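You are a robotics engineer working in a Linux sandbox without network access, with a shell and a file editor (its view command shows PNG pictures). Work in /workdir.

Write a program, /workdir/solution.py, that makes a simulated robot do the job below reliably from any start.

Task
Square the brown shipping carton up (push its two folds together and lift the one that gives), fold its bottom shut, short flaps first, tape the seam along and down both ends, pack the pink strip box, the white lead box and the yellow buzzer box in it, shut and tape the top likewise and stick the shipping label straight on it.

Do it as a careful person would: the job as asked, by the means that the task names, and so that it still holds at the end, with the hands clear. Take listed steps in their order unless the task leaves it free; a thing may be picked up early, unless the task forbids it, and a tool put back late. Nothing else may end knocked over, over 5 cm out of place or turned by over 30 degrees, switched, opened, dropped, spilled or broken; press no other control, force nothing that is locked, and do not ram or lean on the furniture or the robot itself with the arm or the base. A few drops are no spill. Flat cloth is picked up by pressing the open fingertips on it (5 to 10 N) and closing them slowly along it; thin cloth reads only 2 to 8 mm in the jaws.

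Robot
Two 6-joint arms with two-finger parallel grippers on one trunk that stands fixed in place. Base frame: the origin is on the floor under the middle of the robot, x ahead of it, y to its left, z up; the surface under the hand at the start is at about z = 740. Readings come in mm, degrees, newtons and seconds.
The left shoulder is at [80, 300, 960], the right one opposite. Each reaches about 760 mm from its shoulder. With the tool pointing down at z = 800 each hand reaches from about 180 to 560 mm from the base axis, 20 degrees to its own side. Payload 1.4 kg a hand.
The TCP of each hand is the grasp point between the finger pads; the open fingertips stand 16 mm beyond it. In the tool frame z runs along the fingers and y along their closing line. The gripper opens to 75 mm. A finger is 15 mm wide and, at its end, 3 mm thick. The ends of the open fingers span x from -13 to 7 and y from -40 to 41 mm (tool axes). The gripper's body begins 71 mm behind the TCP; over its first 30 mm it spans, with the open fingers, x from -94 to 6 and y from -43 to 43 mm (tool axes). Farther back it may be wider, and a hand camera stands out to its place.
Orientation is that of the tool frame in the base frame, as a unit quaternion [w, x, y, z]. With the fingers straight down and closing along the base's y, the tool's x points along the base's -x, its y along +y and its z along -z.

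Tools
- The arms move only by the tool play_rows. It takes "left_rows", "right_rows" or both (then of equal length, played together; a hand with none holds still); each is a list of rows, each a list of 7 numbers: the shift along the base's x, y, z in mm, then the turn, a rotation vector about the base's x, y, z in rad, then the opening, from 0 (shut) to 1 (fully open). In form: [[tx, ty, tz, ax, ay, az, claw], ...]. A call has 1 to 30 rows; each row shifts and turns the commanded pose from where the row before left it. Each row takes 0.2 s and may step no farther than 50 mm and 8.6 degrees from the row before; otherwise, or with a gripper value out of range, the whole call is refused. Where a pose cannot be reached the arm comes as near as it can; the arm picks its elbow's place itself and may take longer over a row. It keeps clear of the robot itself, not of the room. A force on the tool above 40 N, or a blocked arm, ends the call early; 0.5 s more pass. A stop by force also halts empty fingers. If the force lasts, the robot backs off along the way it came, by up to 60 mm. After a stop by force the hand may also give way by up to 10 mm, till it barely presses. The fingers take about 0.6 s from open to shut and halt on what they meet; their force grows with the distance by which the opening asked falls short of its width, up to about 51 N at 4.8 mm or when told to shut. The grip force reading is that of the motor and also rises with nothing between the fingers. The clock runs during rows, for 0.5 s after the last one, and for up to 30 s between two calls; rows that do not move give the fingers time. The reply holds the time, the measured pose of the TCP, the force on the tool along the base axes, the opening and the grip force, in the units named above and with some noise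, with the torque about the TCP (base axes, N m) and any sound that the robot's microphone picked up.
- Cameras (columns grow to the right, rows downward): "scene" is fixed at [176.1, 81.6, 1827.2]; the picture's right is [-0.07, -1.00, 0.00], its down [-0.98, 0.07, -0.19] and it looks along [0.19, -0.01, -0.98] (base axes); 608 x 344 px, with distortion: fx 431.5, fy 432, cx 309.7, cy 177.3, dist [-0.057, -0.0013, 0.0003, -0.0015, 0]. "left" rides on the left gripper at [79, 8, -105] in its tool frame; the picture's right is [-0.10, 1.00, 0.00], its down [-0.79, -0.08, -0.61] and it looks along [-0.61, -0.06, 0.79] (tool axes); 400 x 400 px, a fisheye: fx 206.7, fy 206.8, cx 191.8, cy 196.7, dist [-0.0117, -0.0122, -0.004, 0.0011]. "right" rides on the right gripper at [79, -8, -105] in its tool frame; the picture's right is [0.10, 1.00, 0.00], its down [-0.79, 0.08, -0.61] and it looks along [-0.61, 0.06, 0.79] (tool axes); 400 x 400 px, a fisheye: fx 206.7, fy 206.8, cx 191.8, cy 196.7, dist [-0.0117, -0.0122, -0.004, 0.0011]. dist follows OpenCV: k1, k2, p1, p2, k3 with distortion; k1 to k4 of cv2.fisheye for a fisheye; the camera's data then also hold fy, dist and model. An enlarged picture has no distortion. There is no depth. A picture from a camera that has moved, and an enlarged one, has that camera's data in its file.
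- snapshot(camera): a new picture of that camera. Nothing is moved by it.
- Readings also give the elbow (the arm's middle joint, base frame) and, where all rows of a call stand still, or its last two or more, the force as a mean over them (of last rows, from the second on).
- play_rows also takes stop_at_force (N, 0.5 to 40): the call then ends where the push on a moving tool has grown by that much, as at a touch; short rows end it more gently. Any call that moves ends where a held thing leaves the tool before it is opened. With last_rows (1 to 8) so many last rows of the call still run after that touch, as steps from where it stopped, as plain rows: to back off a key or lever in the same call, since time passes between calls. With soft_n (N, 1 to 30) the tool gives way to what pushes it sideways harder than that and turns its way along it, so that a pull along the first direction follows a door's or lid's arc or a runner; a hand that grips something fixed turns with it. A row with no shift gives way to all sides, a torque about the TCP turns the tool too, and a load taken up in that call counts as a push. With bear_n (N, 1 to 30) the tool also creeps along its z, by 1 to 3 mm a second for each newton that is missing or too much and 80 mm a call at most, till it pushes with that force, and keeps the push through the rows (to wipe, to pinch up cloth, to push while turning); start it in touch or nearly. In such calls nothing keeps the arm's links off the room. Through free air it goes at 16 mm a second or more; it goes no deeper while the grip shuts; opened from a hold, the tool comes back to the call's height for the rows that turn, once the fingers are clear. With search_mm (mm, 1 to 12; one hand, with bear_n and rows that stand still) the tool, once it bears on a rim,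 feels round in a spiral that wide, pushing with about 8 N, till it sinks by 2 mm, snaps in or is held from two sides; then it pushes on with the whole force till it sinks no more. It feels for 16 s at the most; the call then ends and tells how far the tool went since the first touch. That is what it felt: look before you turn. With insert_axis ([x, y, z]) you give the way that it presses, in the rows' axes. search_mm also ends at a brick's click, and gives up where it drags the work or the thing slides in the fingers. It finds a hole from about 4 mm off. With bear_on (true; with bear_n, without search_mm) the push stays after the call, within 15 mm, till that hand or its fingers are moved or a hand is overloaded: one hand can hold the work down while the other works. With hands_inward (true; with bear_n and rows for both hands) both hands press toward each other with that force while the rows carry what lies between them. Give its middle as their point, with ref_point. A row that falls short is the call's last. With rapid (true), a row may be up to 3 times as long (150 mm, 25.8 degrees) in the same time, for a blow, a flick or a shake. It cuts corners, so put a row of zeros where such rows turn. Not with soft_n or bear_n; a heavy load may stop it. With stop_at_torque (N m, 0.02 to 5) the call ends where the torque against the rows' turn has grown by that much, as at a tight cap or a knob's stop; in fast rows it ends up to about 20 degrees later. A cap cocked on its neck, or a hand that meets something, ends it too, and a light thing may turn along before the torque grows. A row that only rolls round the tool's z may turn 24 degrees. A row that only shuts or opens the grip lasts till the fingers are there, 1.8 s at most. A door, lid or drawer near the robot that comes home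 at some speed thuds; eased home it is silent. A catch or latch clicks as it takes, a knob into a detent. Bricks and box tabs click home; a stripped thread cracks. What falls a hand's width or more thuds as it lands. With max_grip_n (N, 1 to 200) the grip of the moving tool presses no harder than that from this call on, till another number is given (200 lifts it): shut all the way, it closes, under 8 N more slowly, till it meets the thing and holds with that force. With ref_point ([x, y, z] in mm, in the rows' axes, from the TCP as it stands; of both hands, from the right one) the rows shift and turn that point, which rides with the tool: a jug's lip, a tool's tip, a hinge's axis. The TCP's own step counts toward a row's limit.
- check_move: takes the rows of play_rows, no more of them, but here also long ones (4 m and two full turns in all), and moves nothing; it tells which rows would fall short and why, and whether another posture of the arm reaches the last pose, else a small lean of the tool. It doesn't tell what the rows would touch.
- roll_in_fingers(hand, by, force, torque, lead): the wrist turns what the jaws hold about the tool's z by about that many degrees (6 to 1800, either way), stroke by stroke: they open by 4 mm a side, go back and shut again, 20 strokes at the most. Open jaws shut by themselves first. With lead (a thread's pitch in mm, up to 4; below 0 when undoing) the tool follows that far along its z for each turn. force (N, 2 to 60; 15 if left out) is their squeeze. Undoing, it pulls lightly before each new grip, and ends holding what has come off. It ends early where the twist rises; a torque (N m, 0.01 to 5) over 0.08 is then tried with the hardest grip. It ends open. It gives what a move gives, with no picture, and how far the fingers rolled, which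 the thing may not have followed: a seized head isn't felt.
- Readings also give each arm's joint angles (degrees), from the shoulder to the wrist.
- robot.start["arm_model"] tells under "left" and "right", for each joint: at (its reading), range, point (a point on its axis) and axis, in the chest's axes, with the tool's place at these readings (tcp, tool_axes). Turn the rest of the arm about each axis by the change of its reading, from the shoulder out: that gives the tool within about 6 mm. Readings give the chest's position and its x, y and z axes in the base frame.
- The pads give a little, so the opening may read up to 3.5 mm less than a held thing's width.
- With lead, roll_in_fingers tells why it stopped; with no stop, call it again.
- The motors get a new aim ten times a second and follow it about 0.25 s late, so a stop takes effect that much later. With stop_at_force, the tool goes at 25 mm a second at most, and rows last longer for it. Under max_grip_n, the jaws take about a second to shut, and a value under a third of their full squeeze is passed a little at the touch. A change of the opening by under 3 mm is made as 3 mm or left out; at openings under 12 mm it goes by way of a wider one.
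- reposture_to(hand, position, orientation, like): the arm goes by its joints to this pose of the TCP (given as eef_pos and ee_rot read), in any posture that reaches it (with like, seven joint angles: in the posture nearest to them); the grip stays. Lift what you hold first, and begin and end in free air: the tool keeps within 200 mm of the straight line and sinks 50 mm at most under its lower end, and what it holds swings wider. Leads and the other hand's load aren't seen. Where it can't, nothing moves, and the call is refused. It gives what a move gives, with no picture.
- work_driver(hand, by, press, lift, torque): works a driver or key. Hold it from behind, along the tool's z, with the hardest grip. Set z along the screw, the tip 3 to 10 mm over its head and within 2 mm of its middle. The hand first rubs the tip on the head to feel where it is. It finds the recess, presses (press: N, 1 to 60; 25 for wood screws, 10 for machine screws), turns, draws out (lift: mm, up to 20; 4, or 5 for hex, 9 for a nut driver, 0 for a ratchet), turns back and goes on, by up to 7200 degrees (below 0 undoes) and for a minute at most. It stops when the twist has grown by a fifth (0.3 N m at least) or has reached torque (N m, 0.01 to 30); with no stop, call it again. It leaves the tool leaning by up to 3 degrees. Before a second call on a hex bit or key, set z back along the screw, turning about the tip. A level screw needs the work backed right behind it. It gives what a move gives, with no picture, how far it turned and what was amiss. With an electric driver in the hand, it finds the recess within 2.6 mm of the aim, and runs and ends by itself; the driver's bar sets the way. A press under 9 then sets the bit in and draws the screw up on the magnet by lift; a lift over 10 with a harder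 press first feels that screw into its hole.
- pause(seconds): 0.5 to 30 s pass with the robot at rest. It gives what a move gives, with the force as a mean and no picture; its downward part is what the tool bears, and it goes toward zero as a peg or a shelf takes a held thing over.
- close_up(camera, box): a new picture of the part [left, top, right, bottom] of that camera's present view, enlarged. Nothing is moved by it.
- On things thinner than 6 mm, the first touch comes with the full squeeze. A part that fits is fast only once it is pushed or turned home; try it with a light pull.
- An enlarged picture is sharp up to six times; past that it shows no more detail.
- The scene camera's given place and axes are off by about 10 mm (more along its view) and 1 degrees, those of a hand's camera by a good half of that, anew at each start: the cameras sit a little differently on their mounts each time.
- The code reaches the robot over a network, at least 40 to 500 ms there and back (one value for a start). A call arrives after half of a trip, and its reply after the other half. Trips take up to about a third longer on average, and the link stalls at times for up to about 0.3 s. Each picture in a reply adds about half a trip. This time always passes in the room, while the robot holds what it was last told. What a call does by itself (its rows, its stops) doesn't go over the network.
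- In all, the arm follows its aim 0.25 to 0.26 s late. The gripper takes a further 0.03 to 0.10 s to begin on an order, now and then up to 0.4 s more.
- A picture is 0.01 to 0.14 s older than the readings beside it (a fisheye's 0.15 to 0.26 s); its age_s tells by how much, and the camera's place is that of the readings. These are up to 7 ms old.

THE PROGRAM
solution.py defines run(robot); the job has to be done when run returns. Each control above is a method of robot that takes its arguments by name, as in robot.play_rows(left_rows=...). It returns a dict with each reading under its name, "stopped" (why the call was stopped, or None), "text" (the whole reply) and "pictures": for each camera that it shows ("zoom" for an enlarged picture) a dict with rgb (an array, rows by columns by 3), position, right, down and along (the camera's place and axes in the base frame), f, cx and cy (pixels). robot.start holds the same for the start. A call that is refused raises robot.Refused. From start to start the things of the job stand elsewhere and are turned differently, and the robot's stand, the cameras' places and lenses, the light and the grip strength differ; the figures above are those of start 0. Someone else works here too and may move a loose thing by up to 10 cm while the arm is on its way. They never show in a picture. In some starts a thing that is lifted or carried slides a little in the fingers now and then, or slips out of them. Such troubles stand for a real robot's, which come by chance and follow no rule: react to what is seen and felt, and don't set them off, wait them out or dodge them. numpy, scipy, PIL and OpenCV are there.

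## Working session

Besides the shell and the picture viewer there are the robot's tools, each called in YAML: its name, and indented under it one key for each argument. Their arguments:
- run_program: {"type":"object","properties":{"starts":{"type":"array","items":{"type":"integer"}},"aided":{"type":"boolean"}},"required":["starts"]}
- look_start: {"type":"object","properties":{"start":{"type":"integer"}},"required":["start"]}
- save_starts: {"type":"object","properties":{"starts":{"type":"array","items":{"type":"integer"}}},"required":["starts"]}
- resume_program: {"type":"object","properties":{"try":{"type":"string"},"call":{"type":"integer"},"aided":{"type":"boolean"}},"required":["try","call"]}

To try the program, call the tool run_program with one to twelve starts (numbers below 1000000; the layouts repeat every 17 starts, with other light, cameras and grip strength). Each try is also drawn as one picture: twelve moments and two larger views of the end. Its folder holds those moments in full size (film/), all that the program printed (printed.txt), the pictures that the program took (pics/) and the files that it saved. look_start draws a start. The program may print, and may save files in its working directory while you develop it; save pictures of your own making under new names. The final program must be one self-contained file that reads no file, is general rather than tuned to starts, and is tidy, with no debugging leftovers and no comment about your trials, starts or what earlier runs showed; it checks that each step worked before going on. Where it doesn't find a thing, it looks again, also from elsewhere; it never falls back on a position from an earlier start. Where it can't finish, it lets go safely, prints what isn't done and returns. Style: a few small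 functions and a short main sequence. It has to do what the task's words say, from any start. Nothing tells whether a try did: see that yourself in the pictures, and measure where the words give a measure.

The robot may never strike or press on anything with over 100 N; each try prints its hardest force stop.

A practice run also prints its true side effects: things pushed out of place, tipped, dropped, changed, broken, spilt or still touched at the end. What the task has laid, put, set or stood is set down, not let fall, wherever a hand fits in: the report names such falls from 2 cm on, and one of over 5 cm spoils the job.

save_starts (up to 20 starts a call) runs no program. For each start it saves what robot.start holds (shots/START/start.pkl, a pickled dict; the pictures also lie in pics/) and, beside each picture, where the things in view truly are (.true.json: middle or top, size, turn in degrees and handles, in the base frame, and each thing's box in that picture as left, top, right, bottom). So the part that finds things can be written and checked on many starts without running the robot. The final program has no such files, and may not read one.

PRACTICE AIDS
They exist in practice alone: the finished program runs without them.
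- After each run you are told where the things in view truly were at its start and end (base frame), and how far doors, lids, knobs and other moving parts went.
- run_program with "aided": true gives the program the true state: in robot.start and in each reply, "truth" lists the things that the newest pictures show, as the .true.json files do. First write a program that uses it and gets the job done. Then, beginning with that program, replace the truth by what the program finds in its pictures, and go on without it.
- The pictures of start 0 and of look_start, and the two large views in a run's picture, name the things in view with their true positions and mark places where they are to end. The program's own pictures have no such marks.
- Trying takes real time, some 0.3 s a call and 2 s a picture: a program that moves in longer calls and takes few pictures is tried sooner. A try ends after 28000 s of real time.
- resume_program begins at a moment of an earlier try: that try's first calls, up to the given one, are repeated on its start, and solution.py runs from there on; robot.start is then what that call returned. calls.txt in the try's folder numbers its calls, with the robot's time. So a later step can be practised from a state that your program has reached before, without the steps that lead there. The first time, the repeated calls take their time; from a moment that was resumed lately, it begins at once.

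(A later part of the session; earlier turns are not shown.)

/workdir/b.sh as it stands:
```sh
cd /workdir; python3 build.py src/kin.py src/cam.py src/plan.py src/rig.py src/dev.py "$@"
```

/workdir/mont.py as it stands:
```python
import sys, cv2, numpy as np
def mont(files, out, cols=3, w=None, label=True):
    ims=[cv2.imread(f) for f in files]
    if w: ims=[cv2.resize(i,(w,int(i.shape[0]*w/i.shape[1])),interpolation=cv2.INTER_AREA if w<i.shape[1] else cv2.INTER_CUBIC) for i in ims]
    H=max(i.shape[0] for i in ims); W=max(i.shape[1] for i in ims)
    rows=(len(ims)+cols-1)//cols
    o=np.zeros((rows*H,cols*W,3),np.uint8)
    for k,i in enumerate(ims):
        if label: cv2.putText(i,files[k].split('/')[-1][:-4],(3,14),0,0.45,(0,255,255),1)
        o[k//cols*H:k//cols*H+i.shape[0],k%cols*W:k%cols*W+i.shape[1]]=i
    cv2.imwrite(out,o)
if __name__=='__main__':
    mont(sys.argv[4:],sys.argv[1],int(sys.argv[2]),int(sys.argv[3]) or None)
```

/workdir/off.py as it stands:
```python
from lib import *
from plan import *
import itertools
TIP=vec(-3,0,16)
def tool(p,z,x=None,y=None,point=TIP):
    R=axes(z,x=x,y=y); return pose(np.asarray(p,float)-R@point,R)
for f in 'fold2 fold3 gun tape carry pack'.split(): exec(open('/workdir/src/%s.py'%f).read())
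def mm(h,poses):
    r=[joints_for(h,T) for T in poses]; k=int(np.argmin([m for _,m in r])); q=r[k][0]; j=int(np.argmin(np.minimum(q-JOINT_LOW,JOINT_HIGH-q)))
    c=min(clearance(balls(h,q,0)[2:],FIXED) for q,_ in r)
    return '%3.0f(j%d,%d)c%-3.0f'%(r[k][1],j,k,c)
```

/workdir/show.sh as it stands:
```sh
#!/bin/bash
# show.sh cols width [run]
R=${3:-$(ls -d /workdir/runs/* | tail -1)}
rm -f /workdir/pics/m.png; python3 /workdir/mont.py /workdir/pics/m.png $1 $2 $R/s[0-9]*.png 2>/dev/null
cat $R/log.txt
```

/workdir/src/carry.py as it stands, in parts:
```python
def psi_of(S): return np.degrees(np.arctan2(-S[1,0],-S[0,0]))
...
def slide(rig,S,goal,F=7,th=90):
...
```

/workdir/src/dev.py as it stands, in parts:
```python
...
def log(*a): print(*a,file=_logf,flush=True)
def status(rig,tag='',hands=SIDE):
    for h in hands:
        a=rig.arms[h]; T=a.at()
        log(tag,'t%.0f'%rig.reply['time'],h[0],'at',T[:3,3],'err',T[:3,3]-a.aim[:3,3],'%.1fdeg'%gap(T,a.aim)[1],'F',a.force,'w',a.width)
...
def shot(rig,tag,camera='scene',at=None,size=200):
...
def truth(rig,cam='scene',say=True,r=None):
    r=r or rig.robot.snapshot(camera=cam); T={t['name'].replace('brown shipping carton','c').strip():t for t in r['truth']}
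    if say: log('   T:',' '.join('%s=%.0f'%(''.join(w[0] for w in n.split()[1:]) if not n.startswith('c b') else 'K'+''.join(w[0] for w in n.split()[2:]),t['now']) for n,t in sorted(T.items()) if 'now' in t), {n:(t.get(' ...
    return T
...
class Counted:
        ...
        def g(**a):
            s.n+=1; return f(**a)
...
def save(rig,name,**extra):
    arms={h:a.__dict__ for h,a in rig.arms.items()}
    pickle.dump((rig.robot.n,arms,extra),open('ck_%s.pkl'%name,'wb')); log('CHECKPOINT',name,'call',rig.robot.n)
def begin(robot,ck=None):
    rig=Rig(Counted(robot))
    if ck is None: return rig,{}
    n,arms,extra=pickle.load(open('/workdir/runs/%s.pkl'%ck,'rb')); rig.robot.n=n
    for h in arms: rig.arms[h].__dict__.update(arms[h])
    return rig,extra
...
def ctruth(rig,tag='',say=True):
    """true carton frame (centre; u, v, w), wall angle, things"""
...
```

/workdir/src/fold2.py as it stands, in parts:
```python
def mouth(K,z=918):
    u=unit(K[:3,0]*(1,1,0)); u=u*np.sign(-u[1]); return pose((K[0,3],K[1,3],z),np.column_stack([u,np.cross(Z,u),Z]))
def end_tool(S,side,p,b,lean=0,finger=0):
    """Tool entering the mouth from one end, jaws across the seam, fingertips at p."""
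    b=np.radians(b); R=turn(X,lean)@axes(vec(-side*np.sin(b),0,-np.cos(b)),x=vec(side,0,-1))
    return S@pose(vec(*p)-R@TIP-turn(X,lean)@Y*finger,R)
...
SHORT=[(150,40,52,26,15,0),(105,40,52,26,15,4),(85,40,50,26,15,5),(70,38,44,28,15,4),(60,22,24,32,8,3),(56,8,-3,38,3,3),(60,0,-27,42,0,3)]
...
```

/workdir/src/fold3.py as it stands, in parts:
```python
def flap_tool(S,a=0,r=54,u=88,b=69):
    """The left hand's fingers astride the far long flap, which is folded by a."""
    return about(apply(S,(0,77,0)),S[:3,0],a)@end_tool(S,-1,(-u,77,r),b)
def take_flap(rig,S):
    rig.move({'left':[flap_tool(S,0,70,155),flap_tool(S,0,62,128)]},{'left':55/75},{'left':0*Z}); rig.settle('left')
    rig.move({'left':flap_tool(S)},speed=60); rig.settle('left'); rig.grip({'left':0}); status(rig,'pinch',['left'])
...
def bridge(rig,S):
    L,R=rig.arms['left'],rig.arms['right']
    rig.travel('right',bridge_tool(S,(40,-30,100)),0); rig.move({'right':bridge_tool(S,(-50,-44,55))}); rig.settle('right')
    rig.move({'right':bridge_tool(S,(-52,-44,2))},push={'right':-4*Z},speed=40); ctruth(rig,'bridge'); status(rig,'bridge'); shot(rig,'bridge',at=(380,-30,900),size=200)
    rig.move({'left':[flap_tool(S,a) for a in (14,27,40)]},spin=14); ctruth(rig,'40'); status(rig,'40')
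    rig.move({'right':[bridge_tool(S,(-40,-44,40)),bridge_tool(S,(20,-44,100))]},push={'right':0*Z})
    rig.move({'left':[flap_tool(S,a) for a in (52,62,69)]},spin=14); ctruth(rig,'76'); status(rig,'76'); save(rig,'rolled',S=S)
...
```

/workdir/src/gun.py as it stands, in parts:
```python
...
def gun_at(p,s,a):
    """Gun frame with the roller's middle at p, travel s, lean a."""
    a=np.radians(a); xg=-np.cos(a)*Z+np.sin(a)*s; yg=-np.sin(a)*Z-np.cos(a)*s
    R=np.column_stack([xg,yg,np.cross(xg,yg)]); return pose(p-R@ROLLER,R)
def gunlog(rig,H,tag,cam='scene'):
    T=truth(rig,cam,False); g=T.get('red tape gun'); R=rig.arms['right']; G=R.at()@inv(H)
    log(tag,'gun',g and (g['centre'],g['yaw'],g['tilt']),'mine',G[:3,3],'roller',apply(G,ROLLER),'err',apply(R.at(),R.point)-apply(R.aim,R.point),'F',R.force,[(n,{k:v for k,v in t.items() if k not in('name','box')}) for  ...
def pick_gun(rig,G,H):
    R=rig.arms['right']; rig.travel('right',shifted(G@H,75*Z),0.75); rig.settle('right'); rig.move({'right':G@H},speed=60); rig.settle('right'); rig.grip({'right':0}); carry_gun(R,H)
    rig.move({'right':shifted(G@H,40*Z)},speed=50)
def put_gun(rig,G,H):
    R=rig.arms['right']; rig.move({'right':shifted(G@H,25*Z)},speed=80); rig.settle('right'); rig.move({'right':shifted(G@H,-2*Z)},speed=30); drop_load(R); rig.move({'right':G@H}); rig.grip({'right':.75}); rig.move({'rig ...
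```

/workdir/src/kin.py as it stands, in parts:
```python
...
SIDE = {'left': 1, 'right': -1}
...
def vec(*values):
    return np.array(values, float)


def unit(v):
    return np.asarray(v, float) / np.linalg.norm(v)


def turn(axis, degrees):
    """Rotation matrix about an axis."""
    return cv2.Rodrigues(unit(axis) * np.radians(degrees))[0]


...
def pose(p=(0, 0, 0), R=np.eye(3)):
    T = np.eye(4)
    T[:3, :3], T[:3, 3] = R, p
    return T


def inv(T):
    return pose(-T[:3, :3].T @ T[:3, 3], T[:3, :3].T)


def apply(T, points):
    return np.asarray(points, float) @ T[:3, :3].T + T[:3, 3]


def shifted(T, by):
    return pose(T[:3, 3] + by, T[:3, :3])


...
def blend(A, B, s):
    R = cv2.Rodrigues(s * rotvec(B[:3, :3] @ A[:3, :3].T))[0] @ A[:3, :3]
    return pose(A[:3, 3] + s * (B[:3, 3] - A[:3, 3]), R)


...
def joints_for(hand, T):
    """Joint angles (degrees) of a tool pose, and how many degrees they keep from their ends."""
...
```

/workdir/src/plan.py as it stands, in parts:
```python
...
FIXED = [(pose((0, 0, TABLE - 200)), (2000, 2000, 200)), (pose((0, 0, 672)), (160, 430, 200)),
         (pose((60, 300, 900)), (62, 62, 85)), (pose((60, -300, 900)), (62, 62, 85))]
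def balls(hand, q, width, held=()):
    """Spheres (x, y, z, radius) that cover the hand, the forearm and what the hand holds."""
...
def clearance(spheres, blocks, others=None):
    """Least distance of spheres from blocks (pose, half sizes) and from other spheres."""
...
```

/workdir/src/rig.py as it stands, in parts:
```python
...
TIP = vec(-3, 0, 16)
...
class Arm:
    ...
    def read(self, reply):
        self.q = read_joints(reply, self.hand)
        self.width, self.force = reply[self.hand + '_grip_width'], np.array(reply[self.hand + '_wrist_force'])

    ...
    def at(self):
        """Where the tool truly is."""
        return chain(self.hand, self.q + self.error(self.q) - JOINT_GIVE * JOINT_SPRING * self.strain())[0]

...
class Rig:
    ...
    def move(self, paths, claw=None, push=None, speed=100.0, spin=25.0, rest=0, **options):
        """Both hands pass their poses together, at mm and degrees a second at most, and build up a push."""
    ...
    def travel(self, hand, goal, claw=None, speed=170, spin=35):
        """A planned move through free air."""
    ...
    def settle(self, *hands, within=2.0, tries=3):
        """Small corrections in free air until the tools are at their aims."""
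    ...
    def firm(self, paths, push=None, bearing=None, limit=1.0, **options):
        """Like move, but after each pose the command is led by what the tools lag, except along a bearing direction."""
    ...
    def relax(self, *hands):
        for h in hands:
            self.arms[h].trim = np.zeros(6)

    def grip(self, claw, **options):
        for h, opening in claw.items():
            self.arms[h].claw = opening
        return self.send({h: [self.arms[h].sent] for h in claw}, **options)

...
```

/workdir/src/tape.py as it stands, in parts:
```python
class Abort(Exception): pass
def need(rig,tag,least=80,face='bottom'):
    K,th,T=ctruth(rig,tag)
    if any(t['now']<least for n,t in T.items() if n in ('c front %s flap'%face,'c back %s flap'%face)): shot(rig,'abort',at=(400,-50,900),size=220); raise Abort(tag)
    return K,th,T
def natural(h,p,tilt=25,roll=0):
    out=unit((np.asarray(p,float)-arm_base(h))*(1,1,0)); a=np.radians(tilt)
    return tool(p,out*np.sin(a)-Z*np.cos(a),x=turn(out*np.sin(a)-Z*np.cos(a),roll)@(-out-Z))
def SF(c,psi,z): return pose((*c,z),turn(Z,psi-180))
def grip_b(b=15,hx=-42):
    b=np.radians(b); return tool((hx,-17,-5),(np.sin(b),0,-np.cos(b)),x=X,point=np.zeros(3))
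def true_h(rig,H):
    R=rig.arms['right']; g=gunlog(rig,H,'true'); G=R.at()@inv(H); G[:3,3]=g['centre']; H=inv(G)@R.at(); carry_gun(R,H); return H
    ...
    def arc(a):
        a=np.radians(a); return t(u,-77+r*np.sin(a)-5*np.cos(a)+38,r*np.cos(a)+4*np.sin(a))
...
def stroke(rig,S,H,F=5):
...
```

```bash
cd /workdir; cat > src/e38.py <<'E'
def shorts(rig,S):
    P={h:[end_tool(S,-SIDE[h],(-SIDE[h]*u,w,z),b,lean) for u,w,z,b,lean,f in SHORT] for h in SIDE}
    F={h:[-f*(-SIDE[h]*S[:3,0]*np.cos(a)+Z*np.sin(a)) for (*_,f),a in zip(SHORT,np.radians([0,0,10,35,65,90,105]))] for h in SIDE}
    for h in SIDE: rig.travel(h,shifted(P[h][0],40*Z),0)
    rig.move({h:P[h][0] for h in SIDE}); rig.settle(*SIDE)
    rig.move({h:P[h][1:4] for h in SIDE},push={h:F[h][1:4] for h in SIDE},speed=25); ctruth(rig,'short')
    rig.move({h:P[h][4:] for h in SIDE},push={h:F[h][4:] for h in SIDE},speed=30); ctruth(rig,'short'); status(rig,'short'); shot(rig,'shorts',at=(380,0,850),size=200)
    rig.move({h:[end_tool(S,-SIDE[h],p,42) for p in ((-SIDE[h]*75,0,25),(-SIDE[h]*150,10,70))] for h in SIDE},push={h:0*Z for h in SIDE},speed=70); return ctruth(rig,'short free')
def run(robot):
    rig,ex=begin(robot,'091_start0/ck_packed'); L,R=rig.arms['left'],rig.arms['right']; G=ex['G']; rig.blocks['gun']=(G,(160,70,32))
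    note0=note; globals()['note']=lambda rig,K,th,T:(note0(rig,K,th,T),rig.blocks.update(carton=(K@pose((0,38,0)),(114,91,79))))
    K,th,T=ctruth(rig); S=mouth(K,843)
    K,th,T=shorts(rig,S); S=mouth(K,843); save(rig,'shorts',G=G)
    take_flap(rig,S); W=SF((410,-35),90,843)
    rig.firm({'left':[flap_tool(blend(S,W,s)) for s in (.3,.6,1,1)]},speed=60); K,th,T=ctruth(rig,'dragged'); status(rig,'dragged',['left']); S=mouth(K,843)
    bridge(rig,S); K,th,T=ctruth(rig); S=mouth(K,843); U=-25; t=lambda *p:end_tool(S,1,p,34)
    rig.travel('right',shifted(arc(S,-14,U,62),40*Z),1); rig.move({'right':arc(S,-14,U,62)}); rig.settle('right')
    for a in (-3,4,11,18,26,35,45,55,64):
        rig.firm({'right':[arc(S,a,U,62-a/8)],'left':[L.aim]},speed=40)
        if a in (11,35,64): K,th,T=ctruth(rig,'a%d'%a)
    shot(rig,'near',at=(380,-30,850),size=200); S=mouth(K,843)
    rig.relax('left','right'); rig.move({'right':t(-10,0,14),'left':L.aim},push={'right':-4*Z},speed=30); ctruth(rig,'cover')
    rig.grip({'left':16/75}); rig.move({'left':[flap_tool(S,70,58,112),flap_tool(S,70,62,150)]},speed=40); K,th,T=ctruth(rig,'out'); S=mouth(K,843)
    rig.move({'right':t(-10,0,3)},push={'right':-9*Z},speed=30); ctruth(rig,'shut')
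    rig.move({'right':[t(0,0,40),t(40,0,75)]},push={'right':0*Z}); K,th,T=ctruth(rig,'sprung'); S=mouth(K,843); save(rig,'sprung',G=G)
    S=slide(rig,S,SF((410,-60),140,843),th=th); shot(rig,'turned',at=(400,-50,850),size=220); save(rig,'turned',S=S,G=G)
E
./b.sh src/fold2.py src/fold3.py src/gun.py src/tape.py src/carry.py src/pack.py src/e38.py
```

```text
(no output)
```

resume_program:
  try: "091_start0"
  call: 453
  aided: true

```text
start 0: the program ran to its end; ended at 655 s after 86 calls; force stops 0; side effects: none; picture: runs/092_start0/film.png
truly, at the start (base frame, mm): pink strip box middle [420.0, 270.0, 758.0], turned 171.0 degrees; brown shipping carton inside top [348.0, 84.0, 818.0], turned -87.0 degrees; white lead box middle [317.0, 406.0, 759.0], turned -175.0 degrees; yellow buzzer box middle [477.0, 471.0, 757.0], turned 65.0 degrees; shipping label middle [613.0, -229.0, 815.0], turned -101.0 degrees; brown shipping carton back bottom flap middle [311.0, -68.0, 751.0], turned to 0.0 degrees (shut 90.0, open 0.0); brown shipping carton front bottom flap middle [303.0, 81.0, 742.0], turned to 0.0 degrees (shut 90.0, open 0.0); brown shipping carton left bottom flap middle [306.0, 117.0, 748.0], turned to 0.0 degrees (shut 90.0, open 0.0); brown shipping carton back wall middle [400.0, -64.0, 751.0], turned to 178.0 degrees (shut 90.0, open 0.0); brown shipping carton left wall middle [390.0, 121.0, 748.0], turned to 2.0 degrees (shut 90.0, open 0.0); brown shipping carton back top flap middle [489.0, -59.0, 751.0], turned to 0.0 degrees (shut 90.0, open 0.0); brown shipping carton front top flap middle [481.0, 91.0, 742.0], turned to 0.0 degrees (shut 90.0, open 0.0); brown shipping carton left top flap middle [475.0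, 126.0, 748.0], turned to 0.0 degrees (shut 90.0, open 0.0)
truly, at the end (base frame, mm): brown shipping carton middle [467.0, 69.0, 792.0], turned -41.0 degrees; pink strip box middle [374.0, 29.0, 765.0], turned 136.0 degrees; brown shipping carton inside top [417.0, 11.0, 748.0], turned -41.0 degrees; white lead box middle [414.0, 76.0, 766.0], turned 139.0 degrees; shipping label middle [613.0, -230.0, 815.0], turned -101.0 degrees; brown shipping carton left wall middle [335.0, 83.0, 793.0], turned to 87.4 degrees (shut 90.0, open 0.0); brown shipping carton left top flap middle [365.0, 59.0, 840.0], turned to 88.7 degrees (shut 90.0, open 0.0); brown shipping carton right wall middle [503.0, -65.0, 793.0], turned to 87.4 degrees (shut 90.0, open 0.0); brown shipping carton back top flap middle [383.0, -37.0, 877.0], turned to 27.9 degrees (shut 90.0, open 0.0); label feeder middle [639.0, -234.0, 777.0], turned -101.0 degrees; brown shipping carton right top flap middle [473.0, -41.0, 840.0], turned to 88.2 degrees (shut 90.0, open 0.0); brown shipping carton back wall middle [371.0, -51.0, 793.0], turned to 92.6 degrees (shut 90.0, open 0.0); brown shipping carton front top flap middle [449.0, 47.0, 869.0], turned to 48.2 degrees (shut 90.0, open 0.0); brown shipping carton back bottom flap middle [396.0, -22.0, 742.0], turned to 89.9 degrees (shut 90.0, open 0.0); brown shipping carton right bottom flap middle [473.0, -41.0, 746.0], turned to 89.7 degrees (shut 90.0, open 0.0); brown shipping carton front bottom flap middle [442.0, 40.0, 742.0], turned to 89.9 degrees (shut 90.0, open 0.0)
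truly, parts that move: brown shipping carton back bottom flap turns from 90 (shut) to 0 (open) degrees: 0 at the start, 0 to 90.2 on the way, 89.9 at the end; brown shipping carton front bottom flap turns from 90 (shut) to 0 (open) degrees: 0 at the start, 0 to 90.2 on the way, 89.9 at the end; brown shipping carton left bottom flap turns from 90 (shut) to 0 (open) degrees: 0 at the start, 0 to 89.7 on the way, 89.7 at the end; brown shipping carton back wall turns from 90 (shut) to 0 (open) degrees: 178 at the start, 92.6 to 178 on the way, 92.6 at the end; brown shipping carton left wall turns from 90 (shut) to 0 (open) degrees: 2 at the start, 2 to 87.4 on the way, 87.4 at the end; brown shipping carton back top flap turns from 90 (shut) to 0 (open) degrees: 0 at the start, -6.6 to 63.1 on the way, 27.9 at the end; brown shipping carton front top flap turns from 90 (shut) to 0 (open) degrees: 0 at the start, -15.1 to 90.3 on the way, 48.2 at the end; brown shipping carton left top flap turns from 90 (shut) to 0 (open) degrees: 0 at the start, -2.3 to 128.1 on the way, 88.7 at the end
```

```bash
cd /workdir; ./show.sh 2 600 | cut -c1-200
```

```text
    th=87 bT=-1 fT=-6 lB=90 rB=90 | c [351.5  47.5 792.3] yaw -84.7 uz 0.00 v [0. 0. 1.] 
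   short th=87 bT=-1 fB=90 fT=-6 lB=90 lT=39 rB=90 rT=45 | c [352.   48.  792.3] yaw -84.3 uz -0.00 v [-0. -0.  1.] 
   short th=87 bB=90 fB=90 fT=-6 lB=90 lT=128 rB=90 rT=119 | c [351.2  47.7 792.3] yaw -84.2 uz -0.00 v [-0. -0.  1.] 
short t569 l at [342.  116.2 822.1] err [-2.7 -3.9 -3.8] 0.8deg F [-0.3 -2.5  4.7] w 0.0
short t569 r at [359.1 -15.3 827.6] err [0.8 9.8 1.7] 2.7deg F [-1.1  1.1  5.3] w 0.0
   short free th=87 bT=-1 fB=90 fT=-6 lB=90 lT=67 rB=90 rT=63 | c [351.2  47.7 792.3] yaw -84.2 uz 0.00 v [-0.  0.  1.] 
CHECKPOINT shorts call 468
pinch t582 l at [416.8 159.9 898.3] err [-0.5  1.  -1.6] 0.4deg F [-2.6 -2.3  1.2] w 2.8
   dragged th=87 bT=-1 fB=90 lB=90 lT=67 rB=90 rT=63 | c [398.9 -33.  792.4] yaw -89.3 uz -0.00 v [-0. -0.  1.] 
dragged t586 l at [484.4  69.9 896.7] err [-2.6  0.9 -3.2] 1.0deg F [-6.2  0.9 -0.3] w 2.6
   bridge th=87 bB=90 bT=-1 fB=90 lB=90 lT=96 rB=90 rT=113 | c [399.4 -33.1 792.5] yaw -89.4 uz -0.00 v [-0. -0.  1.] 
bridge t599 l at [485.5  68.9 897.1] err [-1.5 -0.1 -2.9] 1.0deg F [-5.6  0.6  0.7] w 2.8
bridge t599 r at [350.6   7.  852.1] err [-6.1 -2.1 -6. ] 1.7deg F [1.3 0.  5.5] w 0.0
   40 th=87 bB=90 bT=-1 fB=90 fT=39 lT=98 rB=90 rT=114 | c [399.3 -31.5 792.4] yaw -87.0 uz -0.00 v [-0. -0.  1.] 
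40 t603 l at [442.9  72.6 884.6] err [ 4.9  1.1 -2. ] 1.3deg F [-0.1  0.4  4.2] w 2.8
40 t603 r at [350.7   7.8 849.9] err [-6.  -1.3 -8.2] 1.6deg F [0.7 0.1 5.9] w 0.0
   76 th=87 bB=90 bT=-1 fB=90 fT=68 lT=89 rB=90 rT=87 | c [398.8 -32.  792.5] yaw -87.1 uz 0.00 v [-0.  0.  1.] 
76 t608 l at [427.1  71.  862. ] err [ 5.7 -0.3 -1.4] 1.1deg F [ 3.  -0.3  4.9] w 2.8
76 t608 r at [353.7 -63.5 953.4] err [-4.  -0.6 -2.7] 0.9deg F [ 0.3  0.9 -2.6] w 0.0
CHECKPOINT rolled call 496
    th=87 bB=90 bT=-1 fB=90 fT=68 lT=89 rB=90 rT=87 | c [398.8 -32.  792.5] yaw -87.1 uz 0.00 v [-0.  0.  1.] 
   a11 th=87 bB=90 bT=4 fB=90 fT=69 lT=89 rB=90 rT=87 | c [398.5 -31.5 792.5] yaw -86.8 uz 0.00 v [-0.  0.  1.] 
   a35 th=87 bB=90 bT=17 fB=90 fT=70 lT=89 rB=90 rT=88 | c [399.3 -30.2 792.5] yaw -86.5 uz 0.00 v [0. 0. 1.] 
   a64 th=87 bB=90 bT=28 fB=90 fT=69 lT=89 rB=90 rT=88 | c [386.3 -32.5 792.5] yaw -89.1 uz 0.00 v [-0.  0.  1.] 
   cover th=87 bB=90 bT=28 fB=90 fT=70 lT=89 rB=90 rT=88 | c [383.5 -33.2 792.4] yaw -89.4 uz -0.00 v [ 0. -0.  1.] 
UNREACHABLE left [403.9  96.1 863.8] (array([-15. ,  38.8, 155.5, -92.3, -53.7,  80.9]), np.float64(-4.281331084771793))
   out th=87 bB=90 bT=28 fB=90 fT=80 lT=89 rB=90 rT=89 | c [371.4 -38.  792.4] yaw -88.8 uz 0.00 v [-0.  0.  1.] 
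   shut th=87 bB=90 bT=28 fB=90 fT=90 lT=90 rB=90 rT=90 | c [360.8 -43.  792.4] yaw -88.6 uz 0.00 v [-0.  0.  1.] 
   sprung th=87 bB=90 bT=28 fB=90 fT=48 lT=89 rB=90 rT=88 | c [355.8 -45.7 792.4] yaw -89.0 uz -0.00 v [0. 0. 1.] 
CHECKPOINT sprung call 525
slide -34.66704141284428 72.27893895373758
   clamped th=87 bB=90 bT=28 fB=90 fT=48 lT=89 rB=90 rT=88 | c [355.3 -43.  792.4] yaw -89.7 uz 0.00 v [0. 0. 1.] 
   slid th=87 bB=90 bT=28 fB=90 fT=48 lT=89 rB=90 rT=88 | c [419.9  14.5 796.2] yaw -39.3 uz 0.04 v [-0.03  0.02  1.  ] 
slid t653 l at [295.5  45.3 793.8] err [-26.7  12.  -20.4] 6.9deg F [-14.6  12.2   4.4] w 0.0
slid t653 r at [ 465.3 -125.8  839.6] err [-27.1  25.3  21.8] 11.3deg F [-6.   1.9  4. ] w 0.0
   free th=87 bB=90 bT=28 fB=90 fT=48 lT=89 rB=90 rT=88 | c [419.1   9.  792.6] yaw -41.4 uz -0.00 v [0. 0. 1.] 
plan [410. -60. 843.] -42.599999999999994
CHECKPOINT turned call 539
```

View /workdir/pics/m.png

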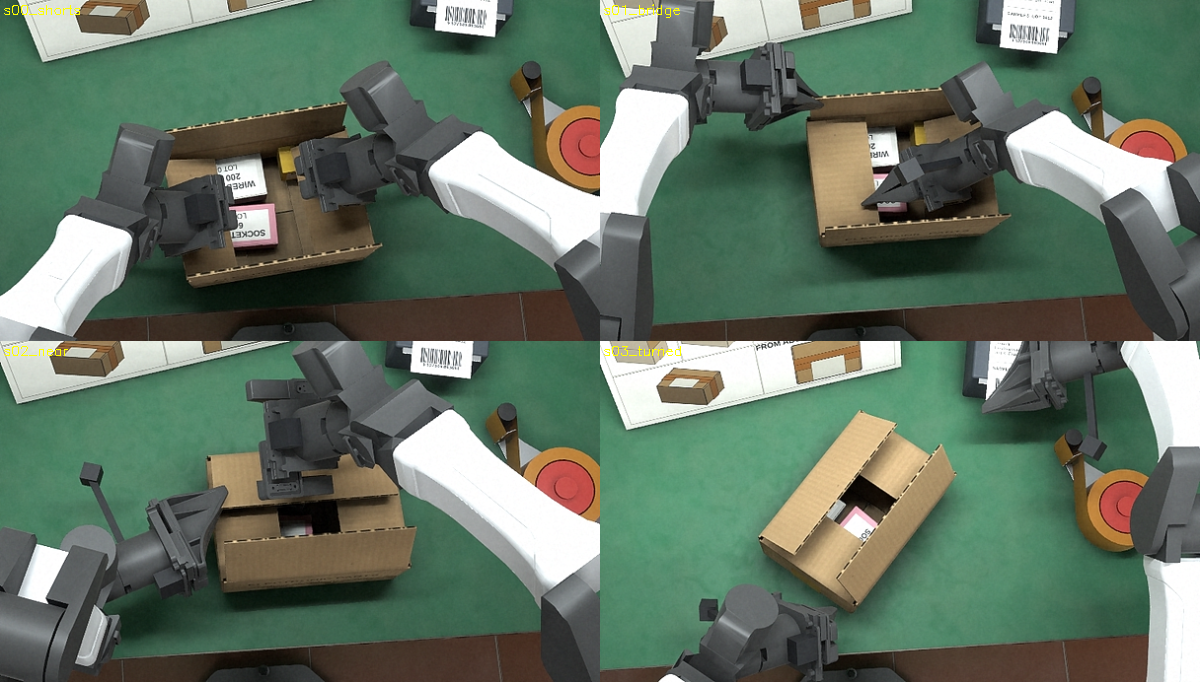

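```bash
cd /workdir; cut -c1-220 runs/083_start0/log.txt; grep -n "slid\|clamped\|plan\|free" runs/084_start0/log.txt runs/089_start0/log.txt | cut -c1-220
```

```text
    th=87 bB=67 fB=-1 lB=87 lT=-1 rB=89 | c [387.  -47.8 872.3] yaw -85.3 uz 0.03 v [ 0.04 -0.03 -1.  ] 
   a-3 th=87 bB=67 fB=1 lB=87 lT=-1 rB=89 | c [388.7 -46.7 871.4] yaw -84.8 uz 0.03 v [ 0.03 -0.02 -1.  ] 
      R [ 0.   0.1 -0.2 -0.   0.   0. ] [-4.3 -1.5 -0.9] [-4.9 -1.  -2.1] L [ 0.  -0.1  0.   0.8 -0.7  0.2] [ 3.1 -0.2  2.8]
   a4 th=87 bB=68 fB=2 lB=87 lT=-1 rB=89 | c [390.  -46.1 870.8] yaw -84.4 uz 0.02 v [ 0.03 -0.02 -1.  ] 
      R [ 0.   0.1 -0.3 -0.6 -0.2 -0. ] [-7.9 -1.7 -2. ] [-6.2 -2.2 -1.2] L [ 0.  -0.4  0.   2.  -1.7  0.4] [4.6 0.9 2. ]
   a11 th=87 bB=68 fB=4 lB=87 lT=-1 rB=89 | c [391.  -44.4 869.4] yaw -83.9 uz 0.02 v [ 0.01 -0.02 -1.  ] 
      R [ 0.   0.1 -0.3 -2.1 -1.  -0. ] [-11.7  -1.4  -2.5] [-5.3 -1.6 -2.9] L [ 0.  -0.8  0.   2.8 -2.8  0.4] [5.1 1.6 0.6]
   a18 th=87 bB=69 fB=6 lB=87 lT=-1 rB=89 | c [392.4 -42.4 868. ] yaw -83.5 uz 0.01 v [ 0.   -0.01 -1.  ] 
      R [-0.2  0.1 -0.3 -3.7 -1.6 -0.3] [-14.2  -1.1  -1.1] [-7.6 -1.7 -2.1] L [ 0.  -1.2  0.   3.2 -4.1  0.4] [ 6.4  3.6 -0.9]
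   a26 th=88 bB=69 fB=10 lB=88 lT=-1 rB=89 | c [392.5 -42.1 867.7] yaw -83.5 uz 0.01 v [ 0.   -0.01 -1.  ] 
      R [-0.3  0.3 -0.3 -5.7 -2.3 -0.9] [-17.9  -2.3   1.9] [-9.3 -4.1 -0.1] L [ 0.  -1.6  0.   3.5 -5.4  0.4] [ 6.4  3.6 -1. ]
   a35 th=88 bB=69 fB=14 lB=88 lT=-1 rB=89 | c [394.8 -38.7 867.1] yaw -82.9 uz 0.01 v [ 0.   -0.01 -1.  ] 
      R [-0.5  0.7 -0.3 -7.7 -3.4 -1.7] [-19.5  -1.    4.2] [-10.6  -4.6   1.9] L [-0.2 -1.6  0.   3.5 -6.6  0.3] [ 8.3  7.4 -1.8]
   a45 th=88 bB=69 fB=34 lB=88 lT=-1 rB=89 | c [396.3 -38.  866.4] yaw -82.2 uz 0.00 v [ 0. -0. -1.] 
      R [-0.5  1.1 -0.4 -8.1 -4.3 -1.7] [-11.3  -0.    4.4] [-9.3 -4.2  3.9] L [-0.3 -1.6  0.   3.5 -7.7  0.2] [ 8.4  7.5 -1.1]
   a55 th=87 bB=69 fB=54 lB=89 lT=-1 rB=89 | c [396.3 -38.  866.4] yaw -82.2 uz 0.00 v [ 0. -0. -1.] 
      R [-0.5  1.1 -0.4 -8.1 -4.7 -1.7] [-4.2  1.8 -0.2] [-9.9 -4.7  2.2] L [-0.5 -1.6  0.   3.5 -8.8  0.1] [ 8.4  7.5 -1.1]
   a64 th=87 bB=69 fB=65 lB=89 lT=-1 rB=89 | c [396.3 -38.  866.4] yaw -82.2 uz 0.00 v [ 0. -0. -1.] 
      R [-0.5  1.1 -0.4 -7.6 -4.8 -1.7] [-0.8  4.   2.4] [-5.7 -0.7  5.6] L [-0.7 -1.6  0.   3.5 -9.7 -0. ] [ 8.5  7.6 -1.1]
CHECKPOINT near call 151
runs/084_start0/log.txt:6:   clamped th=87 bB=40 fB=40 lB=88 lT=-1 rB=88 | c [403.2 -41.5 866.3] yaw -78.8 uz -0.00 v [-0. -0. -1.] 
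runs/084_start0/log.txt:7:   slid th=87 bB=40 fB=40 lB=88 lT=-1 rB=88 | c [387.3 -71.1 867. ] yaw -36.2 uz -0.01 v [-0.01  0.   -1.  ] 
runs/084_start0/log.txt:8:slid t209 l at [305.7  14.5 895. ] err [ 4.5 -1.7  5.7] 1.6deg F [-1.6  2.7  0.8] w 0.0
runs/084_start0/log.txt:9:slid t209 r at [ 477.2 -149.4  895.5] err [-6.3  4.7  2.7] 1.8deg F [-3.2 -2.5  0.9] w 0.0
runs/084_start0/log.txt:10:   free th=87 bB=40 fB=40 lB=88 lT=-1 rB=88 | c [388.7 -71.7 866.3] yaw -36.2 uz -0.00 v [-0.  0. -1.] 
runs/084_start0/log.txt:11:plan [395. -70. 918.] -38.0
runs/089_start0/log.txt:2:slide 47.676417199625035 -107.21687909672548
runs/089_start0/log.txt:3:   clamped th=87 bB=90 fB=90 lB=90 lT=-1 rB=90 | c [382.7 -76.  866.3] yaw -32.4 uz -0.00 v [-0. -0. -1.] 
runs/089_start0/log.txt:4:   slid th=87 bB=90 fB=90 lB=90 lT=-1 rB=90 | c [472.    3.  866.3] yaw -87.4 uz -0.00 v [-0.  0. -1.] 
runs/089_start0/log.txt:5:slid t371 l at [429.9 127.1 886.1] err [-0.3 -3.7 -3.2] 0.3deg F [ 1.7  4.3 -2.4] w 0.0
runs/089_start0/log.txt:6:slid t371 r at [ 418.  -124.8  889.1] err [-6.5  3.8 -3.7] 1.6deg F [ 5.  -7.5 -1.4] w 0.0
runs/089_start0/log.txt:7:   free th=87 bB=90 fB=90 lB=90 lT=-1 rB=90 | c [472.3   3.5 866.3] yaw -87.1 uz 0.00 v [-0. -0. -1.] 
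runs/089_start0/log.txt:8:plan [430.   0. 918.] -91.3
runs/089_start0/log.txt:11:   clamped th=87 bB=90 fB=90 lB=90 lT=-1 rB=90 | c [472.    6.5 866.5] yaw -86.4 uz -0.00 v [-0.  0. -1.] 
runs/089_start0/log.txt:12:clamped t385 l at [439.2 129.7 874.7] err [-7.3 -4.1 -0.3] 2.3deg F [-1.7 11.5  1.3] w 54.8
runs/089_start0/log.txt:13:clamped t385 r at [ 443.9 -123.4  872.9] err [-2.6  3.4 -2.1] 0.9deg F [ 0.6 -9.4  1.3] w 54.8
runs/089_start0/log.txt:15:plan [443.6   1.6 898. ]
runs/089_start0/log.txt:17:plan [421.3   0.1 835. ]
runs/089_start0/log.txt:19:plan [420.   0. 819.]
runs/089_start0/log.txt:20:   free th=87 bB=90 fB=90 lB=90 lT=-1 rB=90 | c [417.    1.5 818.4] yaw -86.7 uz 0.00 v [-1.   -0.06 -0.  ] 
```

```bash
cd /workdir; cat > t16.py <<'E'
from off import *
def corner(S,su,sw,out,az,tilt,flip,tw,depth=24,width=50):
    n=unit((su,sw,0)); side=np.cross(Z,n)
    p=vec(su*114,sw*79,-depth)+n*(out-width/2+7)
    d=turn(Z,az)@(-n*np.sin(np.radians(tilt)))-Z*np.cos(np.radians(tilt))
    return S@tool(p,d,y=flip*turn(Z,tw)@side)
def blocks(S):
    b=[(S@pose((0,0,-90)),(112,79,92))]
    for s in (1,-1): b.append((S@pose((0,s*77,0),turn(X,s*40))@pose((0,0,38)),(110,2,38)))
    return b
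for h,su,sw in (('left',-1,1),('right',1,-1),('left',-1,-1),('right',1,1)):
    out=[]
    for az,tilt,flip,tw in itertools.product(range(-150,151,30),(0,10,20,30,40,50),(1,-1),(-15,0,15)):
        if tilt==0 and az: continue
        r=[]
        for z in (918,843):
            for psi,c in ((90,(385,-45)),(90,(420,0)),(116,(395,-55)),(142,(400,-65))):
                S=SF(c,psi,z); T=corner(S,su,sw,0,az,tilt,flip,tw); q,m=joints_for(h,T); m=min(m,joints_for(h,shifted(corner(S,su,sw,35,az,tilt,flip,tw),25*Z))[1]+5)
                if m<0: r.append((m-50,m,0,0,0,0)); break
                b=balls(h,q,50); B=blocks(S); near=clearance(b[2:6],B); far=clearance(b[6:],B); fx=clearance(b,FIXED); dz=abs(T[2,1])*50
                r.append((min(m,near*2+14,far-2,fx-8,30-dz),m,near,far,fx,dz))
            if r[-1][0]<-20: break
        r=np.array(r); out.append((r[:,0].min(),az,tilt,flip,tw,*r[:,1:].min(0)))
    print(h,su,sw); print(np.array(sorted(out)[::-1][:6]).round())
E
python3 t16.py
```

```text
left -1 1
[[ 5. 30. 30. -1.  0.  5.  1.  9. 71. 11.]
 [ 4. 30. 40. -1. 15.  5.  3.  6. 73.  6.]
 [ 3. 30. 40. -1.  0.  3.  3. 16. 69. 13.]
 [ 2. 30. 20. -1.  0.  7. -1.  4. 73.  8.]
 [ 2. 60. 50. -1.  0. 20. -2.  5. 60. 28.]
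 [ 1. 30. 50. -1.  0.  1.  4. 23. 68. 13.]]
right 1 -1
[[ 17.   0.  40.  -1. -15.  17.   3.  19.  31.   6.]
 [ 11.   0.  50.  -1. -15.  11.   6.  26.  30.   7.]
 [ 11.   0.  50.  -1.   0.  11.  10.  20.  33.   0.]
 [ 10.   0.  30.  -1. -15.  19.  -1.  12.  37.   6.]
 [  9. -30.  50.  -1.  15.  12.   3.  18.  20.  21.]
 [  9.   0.  40.  -1.   0.  18.   7.  11.  43.   0.]]
left -1 -1
[[  3.   0.  20.  -1.  15.  28.  -5.   5.  11.   4.]
 [  2. -30.  20.  -1.   0.  41.  -1.   4.  13.   8.]
 [  1. -30.  20.  -1.  15.  41.  -4.   3.  17.  12.]
 [  0. -30.  10.  -1.   0.  29.  -4.   2.  34.   4.]
 [ -1. -60.  10.  -1. -15.  26.  -7.   1.  39.   6.]
 [ -2. -30.  10.  -1. -15.  28.  -7.  -0.  34.   2.]]
right 1 1
[[ -11. -120.   30.    1.    0.   12.   -9.   -9.   66.   21.]
 [ -12. -150.   20.    1.  -15.    0.   -6.  -10.   71.   12.]
 [ -14. -120.   30.    1.  -15.   18.   -5.  -12.   64.   24.]
 [ -14. -120.   40.    1.  -15.   40.   -9.  -12.   60.   30.]
 [ -15. -150.   30.    1.   15.   43.  -13.  -13.   74.    6.]
 [ -15. -120.   40.    1.    0.   42.  -15.  -11.   63.   26.]]
```

```bash
cd /workdir; cat > t17.py <<'E'
from off import *
exec(open('t16.py').read().split("for h,su,sw")[0])
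for h,su,sw in (('left',-1,1),('right',1,-1)):
  for psi,c in ((90,(400,-30)),(116,(400,-50)),(142,(405,-65))):
    out=[]
    for az,tilt,tw in itertools.product(range(-45,91,15),(25,32,40,48),(-15,-7,0,7,15)):
        r=[]
        for z in (918,843):
            S=SF(c,psi,z); T=corner(S,su,sw,0,az,tilt,-1,tw,26,56); q,m=joints_for(h,T); m=min(m,joints_for(h,shifted(corner(S,su,sw,40,az,tilt,-1,tw,26,56),15*Z))[1]+5)
            b=balls(h,q,56); B=blocks(S); near=clearance(b[2:6],B); far=clearance(b[6:],B); fx=clearance(b,FIXED); dz=abs(T[2,1])*56
            r.append((min(m,near*2+16,far,fx-8,34-dz),m,near,far,fx,dz))
        r=np.array(r); out.append((r[:,0].min(),az,tilt,tw,*r[:,1:].min(0)))
    print(h,psi); print(np.array(sorted(out)[::-1][:4]).round())
E
python3 t17.py
```

```text
left 90
[[15. 45. 48. 15. 30.  1. 15. 66. 15.]
 [14. 45. 48.  7. 24.  1. 14. 63. 19.]
 [14. 30. 48. 15. 14.  4. 14. 70.  7.]
 [13. 30. 40.  7. 14.  4. 13. 68. 11.]]
left 116
[[23. 15. 48. -7. 31.  6. 23. 68. 11.]
 [19. 15. 48.  0. 36.  8. 19. 70.  7.]
 [19.  0. 48. -7. 19.  7. 20. 72.  3.]
 [19. 30. 48.  0. 48.  4. 23. 66. 15.]]
left 142
[[ 24.   0.  48. -15.  45.   5.  24.  70.   7.]
 [ 23.  15.  48.  -7.  36.   6.  23.  68.  11.]
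 [ 21. -15.  48. -15.  43.   5.  21.  74.   0.]
 [ 20.   0.  48.  -7.  46.   7.  20.  72.   3.]]
right 90
[[ 23.  15.  48.  -7.  23.   6.  23.  68.  11.]
 [ 19.  15.  48.   0.  23.   8.  19.  70.   7.]
 [ 19.  30.  48.   0.  33.   4.  23.  66.  15.]
 [ 19.  15.  48. -15.  24.   4.  25.  63.  15.]]
right 116
[[ 24.   0.  48. -15.  41.   5.  24.  70.   7.]
 [ 23.  15.  48.  -7.  38.   6.  23.  68.  11.]
 [ 21. -15.  48. -15.  30.   5.  21.  74.   0.]
 [ 20.   0.  48.  -7.  41.   7.  20.  72.   3.]]
right 142
[[ 21. -15.  48. -15.  38.   5.  21.  74.   0.]
 [ 19. -30.  48. -15.  47.   2.  19.  70.   7.]
 [ 19.   0.  40. -15.  19.   2.  19.  70.   7.]
 [ 18. -15.  48.  -7.  34.   7.  18.  72.   4.]]
```

```bash
cd /workdir; cat > src/cage.py <<'E'
def corner_tool(h,S,out=0,depth=26,width=56):
    s=-SIDE[h]; n=unit((s,-s,0)); k=psi_of(S)-90
    az,tw=(45-.75*k,12-.5*k) if h=='left' else (20-.6*k,-8)
    d=turn(Z,az)@(-n*np.sin(.84))-Z*np.cos(.84)
    return S@tool(vec(s*114,-s*79,-depth)+n*(out-width/2+7),d,y=-turn(Z,tw)@np.cross(Z,n))
def carry(rig,S,goal,F=6):
    sq=lambda G:{h:SIDE[h]*F*unit(apply(G,(114,-79,0))-G[:3,3]) for h in SIDE}
    for h in SIDE: rig.travel(h,shifted(corner_tool(h,S,42),15*Z),56/75)
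    rig.move({h:corner_tool(h,S,16) for h in SIDE}); rig.settle(*SIDE)
    rig.move({h:corner_tool(h,S) for h in SIDE},push=sq(S),speed=30); ctruth(rig,'caged'); status(rig,'caged'); shot(rig,'caged',at=(400,-50,850),size=220)
    Fs=[blend(S,goal,k) for k in np.linspace(0,1,7)[1:]]
    rig.move({h:[corner_tool(h,G) for G in Fs] for h in SIDE},push={h:[sq(G)[h] for G in Fs] for h in SIDE},speed=60); ctruth(rig,'slid'); status(rig,'slid')
    rig.move({h:[corner_tool(h,goal,16),shifted(corner_tool(h,goal,42),15*Z)] for h in SIDE},push={h:0*Z for h in SIDE},speed=60)
    K,th,T=ctruth(rig,'free'); log('plan',goal[:3,3],psi_of(goal)-180); return mouth(K,S[2,3])
def near_flap(rig,S,U=-25):
    L,R=rig.arms['left'],rig.arms['right']
    rig.travel('right',shifted(arc(S,-14,U,58),40*Z),1); rig.move({'right':arc(S,-14,U,58)}); rig.settle('right')
    def reached():
        p=apply(inv(S),apply(R.at(),TIP))+(0,77-38,0); return np.degrees(np.arctan2(p[1]+5,p[2]))
    for a in (-3,5,13,21,28,34,38,40,40,40):
        rig.firm({'right':[arc(S,a,U,56-a/8)],'left':[L.aim]},speed=40); ctruth(rig,'a%d got %.0f'%(a,reached())); log(R.force,R.trim)
        if reached()>27: break
    R.trim*=.3
    for a in (48,58,66):
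        rig.firm({'right':[arc(S,a,U,52)]},speed=40); ctruth(rig,'a%d got %.0f'%(a,reached())); log(R.force,R.trim)
E
cat > src/e39.py <<'E'
def run(robot):
    rig,ex=begin(robot,'092_start0/ck_rolled'); L,R=rig.arms['left'],rig.arms['right']; G=pose((394,-400,769),turn(Z,60)); rig.blocks['gun']=(G,(160,70,32))
    note0=note; globals()['note']=lambda rig,K,th,T:(note0(rig,K,th,T),rig.blocks.update(carton=(K@pose((0,38,0)),(114,91,79))))
    K,th,T=ctruth(rig); S=mouth(K,843); t=lambda *p:end_tool(S,1,p,34)
    near_flap(rig,S); shot(rig,'near',at=(380,-30,850),size=200); K,th,T=ctruth(rig); S=mouth(K,843)
    rig.relax('left','right'); rig.move({'right':t(-10,0,14),'left':L.aim},push={'right':-4*Z},speed=30); ctruth(rig,'cover')
    rig.grip({'left':16/75}); rig.move({'left':[flap_tool(S,68,58,112),flap_tool(S,66,62,150)]},speed=40); K,th,T=ctruth(rig,'out'); S=mouth(K,843)
    rig.move({'right':t(-10,0,3)},push={'right':-9*Z},speed=30); need(rig,'shut',face='top')
    rig.move({'right':[t(0,0,40),t(40,0,75)]},push={'right':0*Z}); K,th,T=ctruth(rig,'sprung'); S=mouth(K,843); save(rig,'sprung',G=G)
    S=carry(rig,S,SF((410,-60),140,843)); save(rig,'turned',S=S,G=G)
    rig.travel('left',natural('left',(330,330,900)))
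    H=grip_b(); g=truth(rig,'scene',False).get('red tape gun'); log(g); pick_gun(rig,G,H); del rig.blocks['gun']; gunlog(rig,H,'B','right'); rig.move({'right':shifted(R.aim,100*Z)})
    rig.travel('right',gun_at(apply(S,(155,0,-35)),-S[:3,0],25)@H); rig.settle('right'); H=true_h(rig,H)
    l=lambda *p:end_tool(S,-1,p,34)
    rig.travel('left',l(-80,0,65),1); rig.settle('left'); rig.move({'left':l(-80,0,3)},push={'left':-9*Z},speed=30); K,th,T=need(rig,'covered',face='top'); S=mouth(K,843); save(rig,'ready',S=S,H=H)
    stroke(rig,S,H)
    rig.travel('left',natural('left',(330,380,900)))
    rig.move({'right':shifted(R.aim,150*Z)})
    G2=pose((375,-400,769),turn(Z,58)); rig.travel('right',shifted(G2@H,70*Z)); put_gun(rig,G2,H); g=gunlog(rig,H,'put','right'); G2=pose(g['centre'],turn(Z,g['yaw'])); rig.blocks['gun']=(G2,(160,70,32))
    K,th,T=ctruth(rig); S=mouth(K,843); rig.travel('left',end_tool(S,-1,(-140,0,25),25),1); shot(rig,'left','left'); shot(rig,'end',at=(380,0,850),size=220); save(rig,'taped',S=S,G=G2)
E
./b.sh src/fold2.py src/fold3.py src/gun.py src/tape.py src/carry.py src/cage.py src/e39.py
```

```text
(no output)
```

resume_program:
  try: "092_start0"
  call: 496
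  aided: true

```text
start 0: the program crashed; ended at 635 s after 37 calls; force stops 0; side effects: ship carton back top is still touched; ship carton front top is still touched; picture: runs/093_start0/film.png
truly, at the start (base frame, mm): pink strip box middle [420.0, 270.0, 758.0], turned 171.0 degrees; brown shipping carton inside top [348.0, 84.0, 818.0], turned -87.0 degrees; white lead box middle [317.0, 406.0, 759.0], turned -175.0 degrees; yellow buzzer box middle [477.0, 471.0, 757.0], turned 65.0 degrees; shipping label middle [613.0, -229.0, 815.0], turned -101.0 degrees; brown shipping carton back bottom flap middle [311.0, -68.0, 751.0], turned to 0.0 degrees (shut 90.0, open 0.0); brown shipping carton front bottom flap middle [303.0, 81.0, 742.0], turned to 0.0 degrees (shut 90.0, open 0.0); brown shipping carton left bottom flap middle [306.0, 117.0, 748.0], turned to 0.0 degrees (shut 90.0, open 0.0); brown shipping carton back wall middle [400.0, -64.0, 751.0], turned to 178.0 degrees (shut 90.0, open 0.0); brown shipping carton left wall middle [390.0, 121.0, 748.0], turned to 2.0 degrees (shut 90.0, open 0.0); brown shipping carton back top flap middle [489.0, -59.0, 751.0], turned to 0.0 degrees (shut 90.0, open 0.0); brown shipping carton front top flap middle [481.0, 91.0, 742.0], turned to 0.0 degrees (shut 90.0, open 0.0); brown shipping carton left top flap middle [475.0, 126.0, 748.0], turned to 0.0 degrees (shut 90.0, open 0.0)
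truly, at the end (base frame, mm): brown shipping carton middle [479.0, -18.0, 792.0], turned -86.0 degrees; pink strip box middle [383.0, 18.0, 765.0], turned 91.0 degrees; shipping label middle [613.0, -229.0, 815.0], turned -101.0 degrees; brown shipping carton front top flap middle [441.0, -21.0, 851.0], turned to 77.6 degrees (shut 90.0, open 0.0); brown shipping carton back top flap middle [363.0, -34.0, 849.0], turned to 80.6 degrees (shut 90.0, open 0.0); brown shipping carton left top flap middle [398.0, 46.0, 840.0], turned to 89.4 degrees (shut 90.0, open 0.0); brown shipping carton right top flap middle [406.0, -101.0, 840.0], turned to 89.5 degrees (shut 90.0, open 0.0); brown shipping carton left wall middle [394.0, 84.0, 792.0], turned to 87.4 degrees (shut 90.0, open 0.0); brown shipping carton back wall middle [326.0, -37.0, 792.0], turned to 92.6 degrees (shut 90.0, open 0.0); brown shipping carton right wall middle [411.0, -139.0, 792.0], turned to 87.4 degrees (shut 90.0, open 0.0); brown shipping carton right bottom flap middle [406.0, -101.0, 745.0], turned to 89.7 degrees (shut 90.0, open 0.0); leaflet middle [710.0, 144.0, 873.0], turned -80.0 degrees; label feeder middle [638.0, -234.0, 777.0], turned -101.0 degrees; red tape gun middle [394.0, -400.0, 769.0], turned 60.0 degrees
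truly, parts that move: brown shipping carton back bottom flap turns from 90 (shut) to 0 (open) degrees: 0 at the start, 0 to 90 on the way, 89.9 at the end; brown shipping carton front bottom flap turns from 90 (shut) to 0 (open) degrees: 0 at the start, 0 to 90 on the way, 89.9 at the end; brown shipping carton left bottom flap turns from 90 (shut) to 0 (open) degrees: 0 at the start, 0 to 89.7 on the way, 89.7 at the end; brown shipping carton back wall turns from 90 (shut) to 0 (open) degrees: 178 at the start, 92.6 to 178 on the way, 92.6 at the end; brown shipping carton left wall turns from 90 (shut) to 0 (open) degrees: 2 at the start, 2 to 87.4 on the way, 87.4 at the end; brown shipping carton back top flap turns from 90 (shut) to 0 (open) degrees: 0 at the start, -1.4 to 80.6 on the way, 80.6 at the end; brown shipping carton front top flap turns from 90 (shut) to 0 (open) degrees: 0 at the start, -6.4 to 77.6 on the way, 77.6 at the end; brown shipping carton left top flap turns from 90 (shut) to 0 (open) degrees: 0 at the start, 0 to 128.1 on the way, 89.4 at the end
Traceback (most recent call last):
  File "solution.py", line 791, in run
    rig.move({'right':t(-10,0,3)},push={'right':-9*Z},speed=30); need(rig,'shut',face='top')
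                                                                 ~~~~^^^^^^^^^^^^^^^^^^^^^^^
  File "solution.py", line 648, in need
    if any(t['now']<least for n,t in T.items() if n in ('c front %s flap'%face,'c back %s flap'%face)): shot(rig,'abort',at=(400,-50,900),size=220); raise Abort(tag)
                                                                                                                                                     ^^^^^^^^^^^^^^^^
<run_path>.Abort: shut
```

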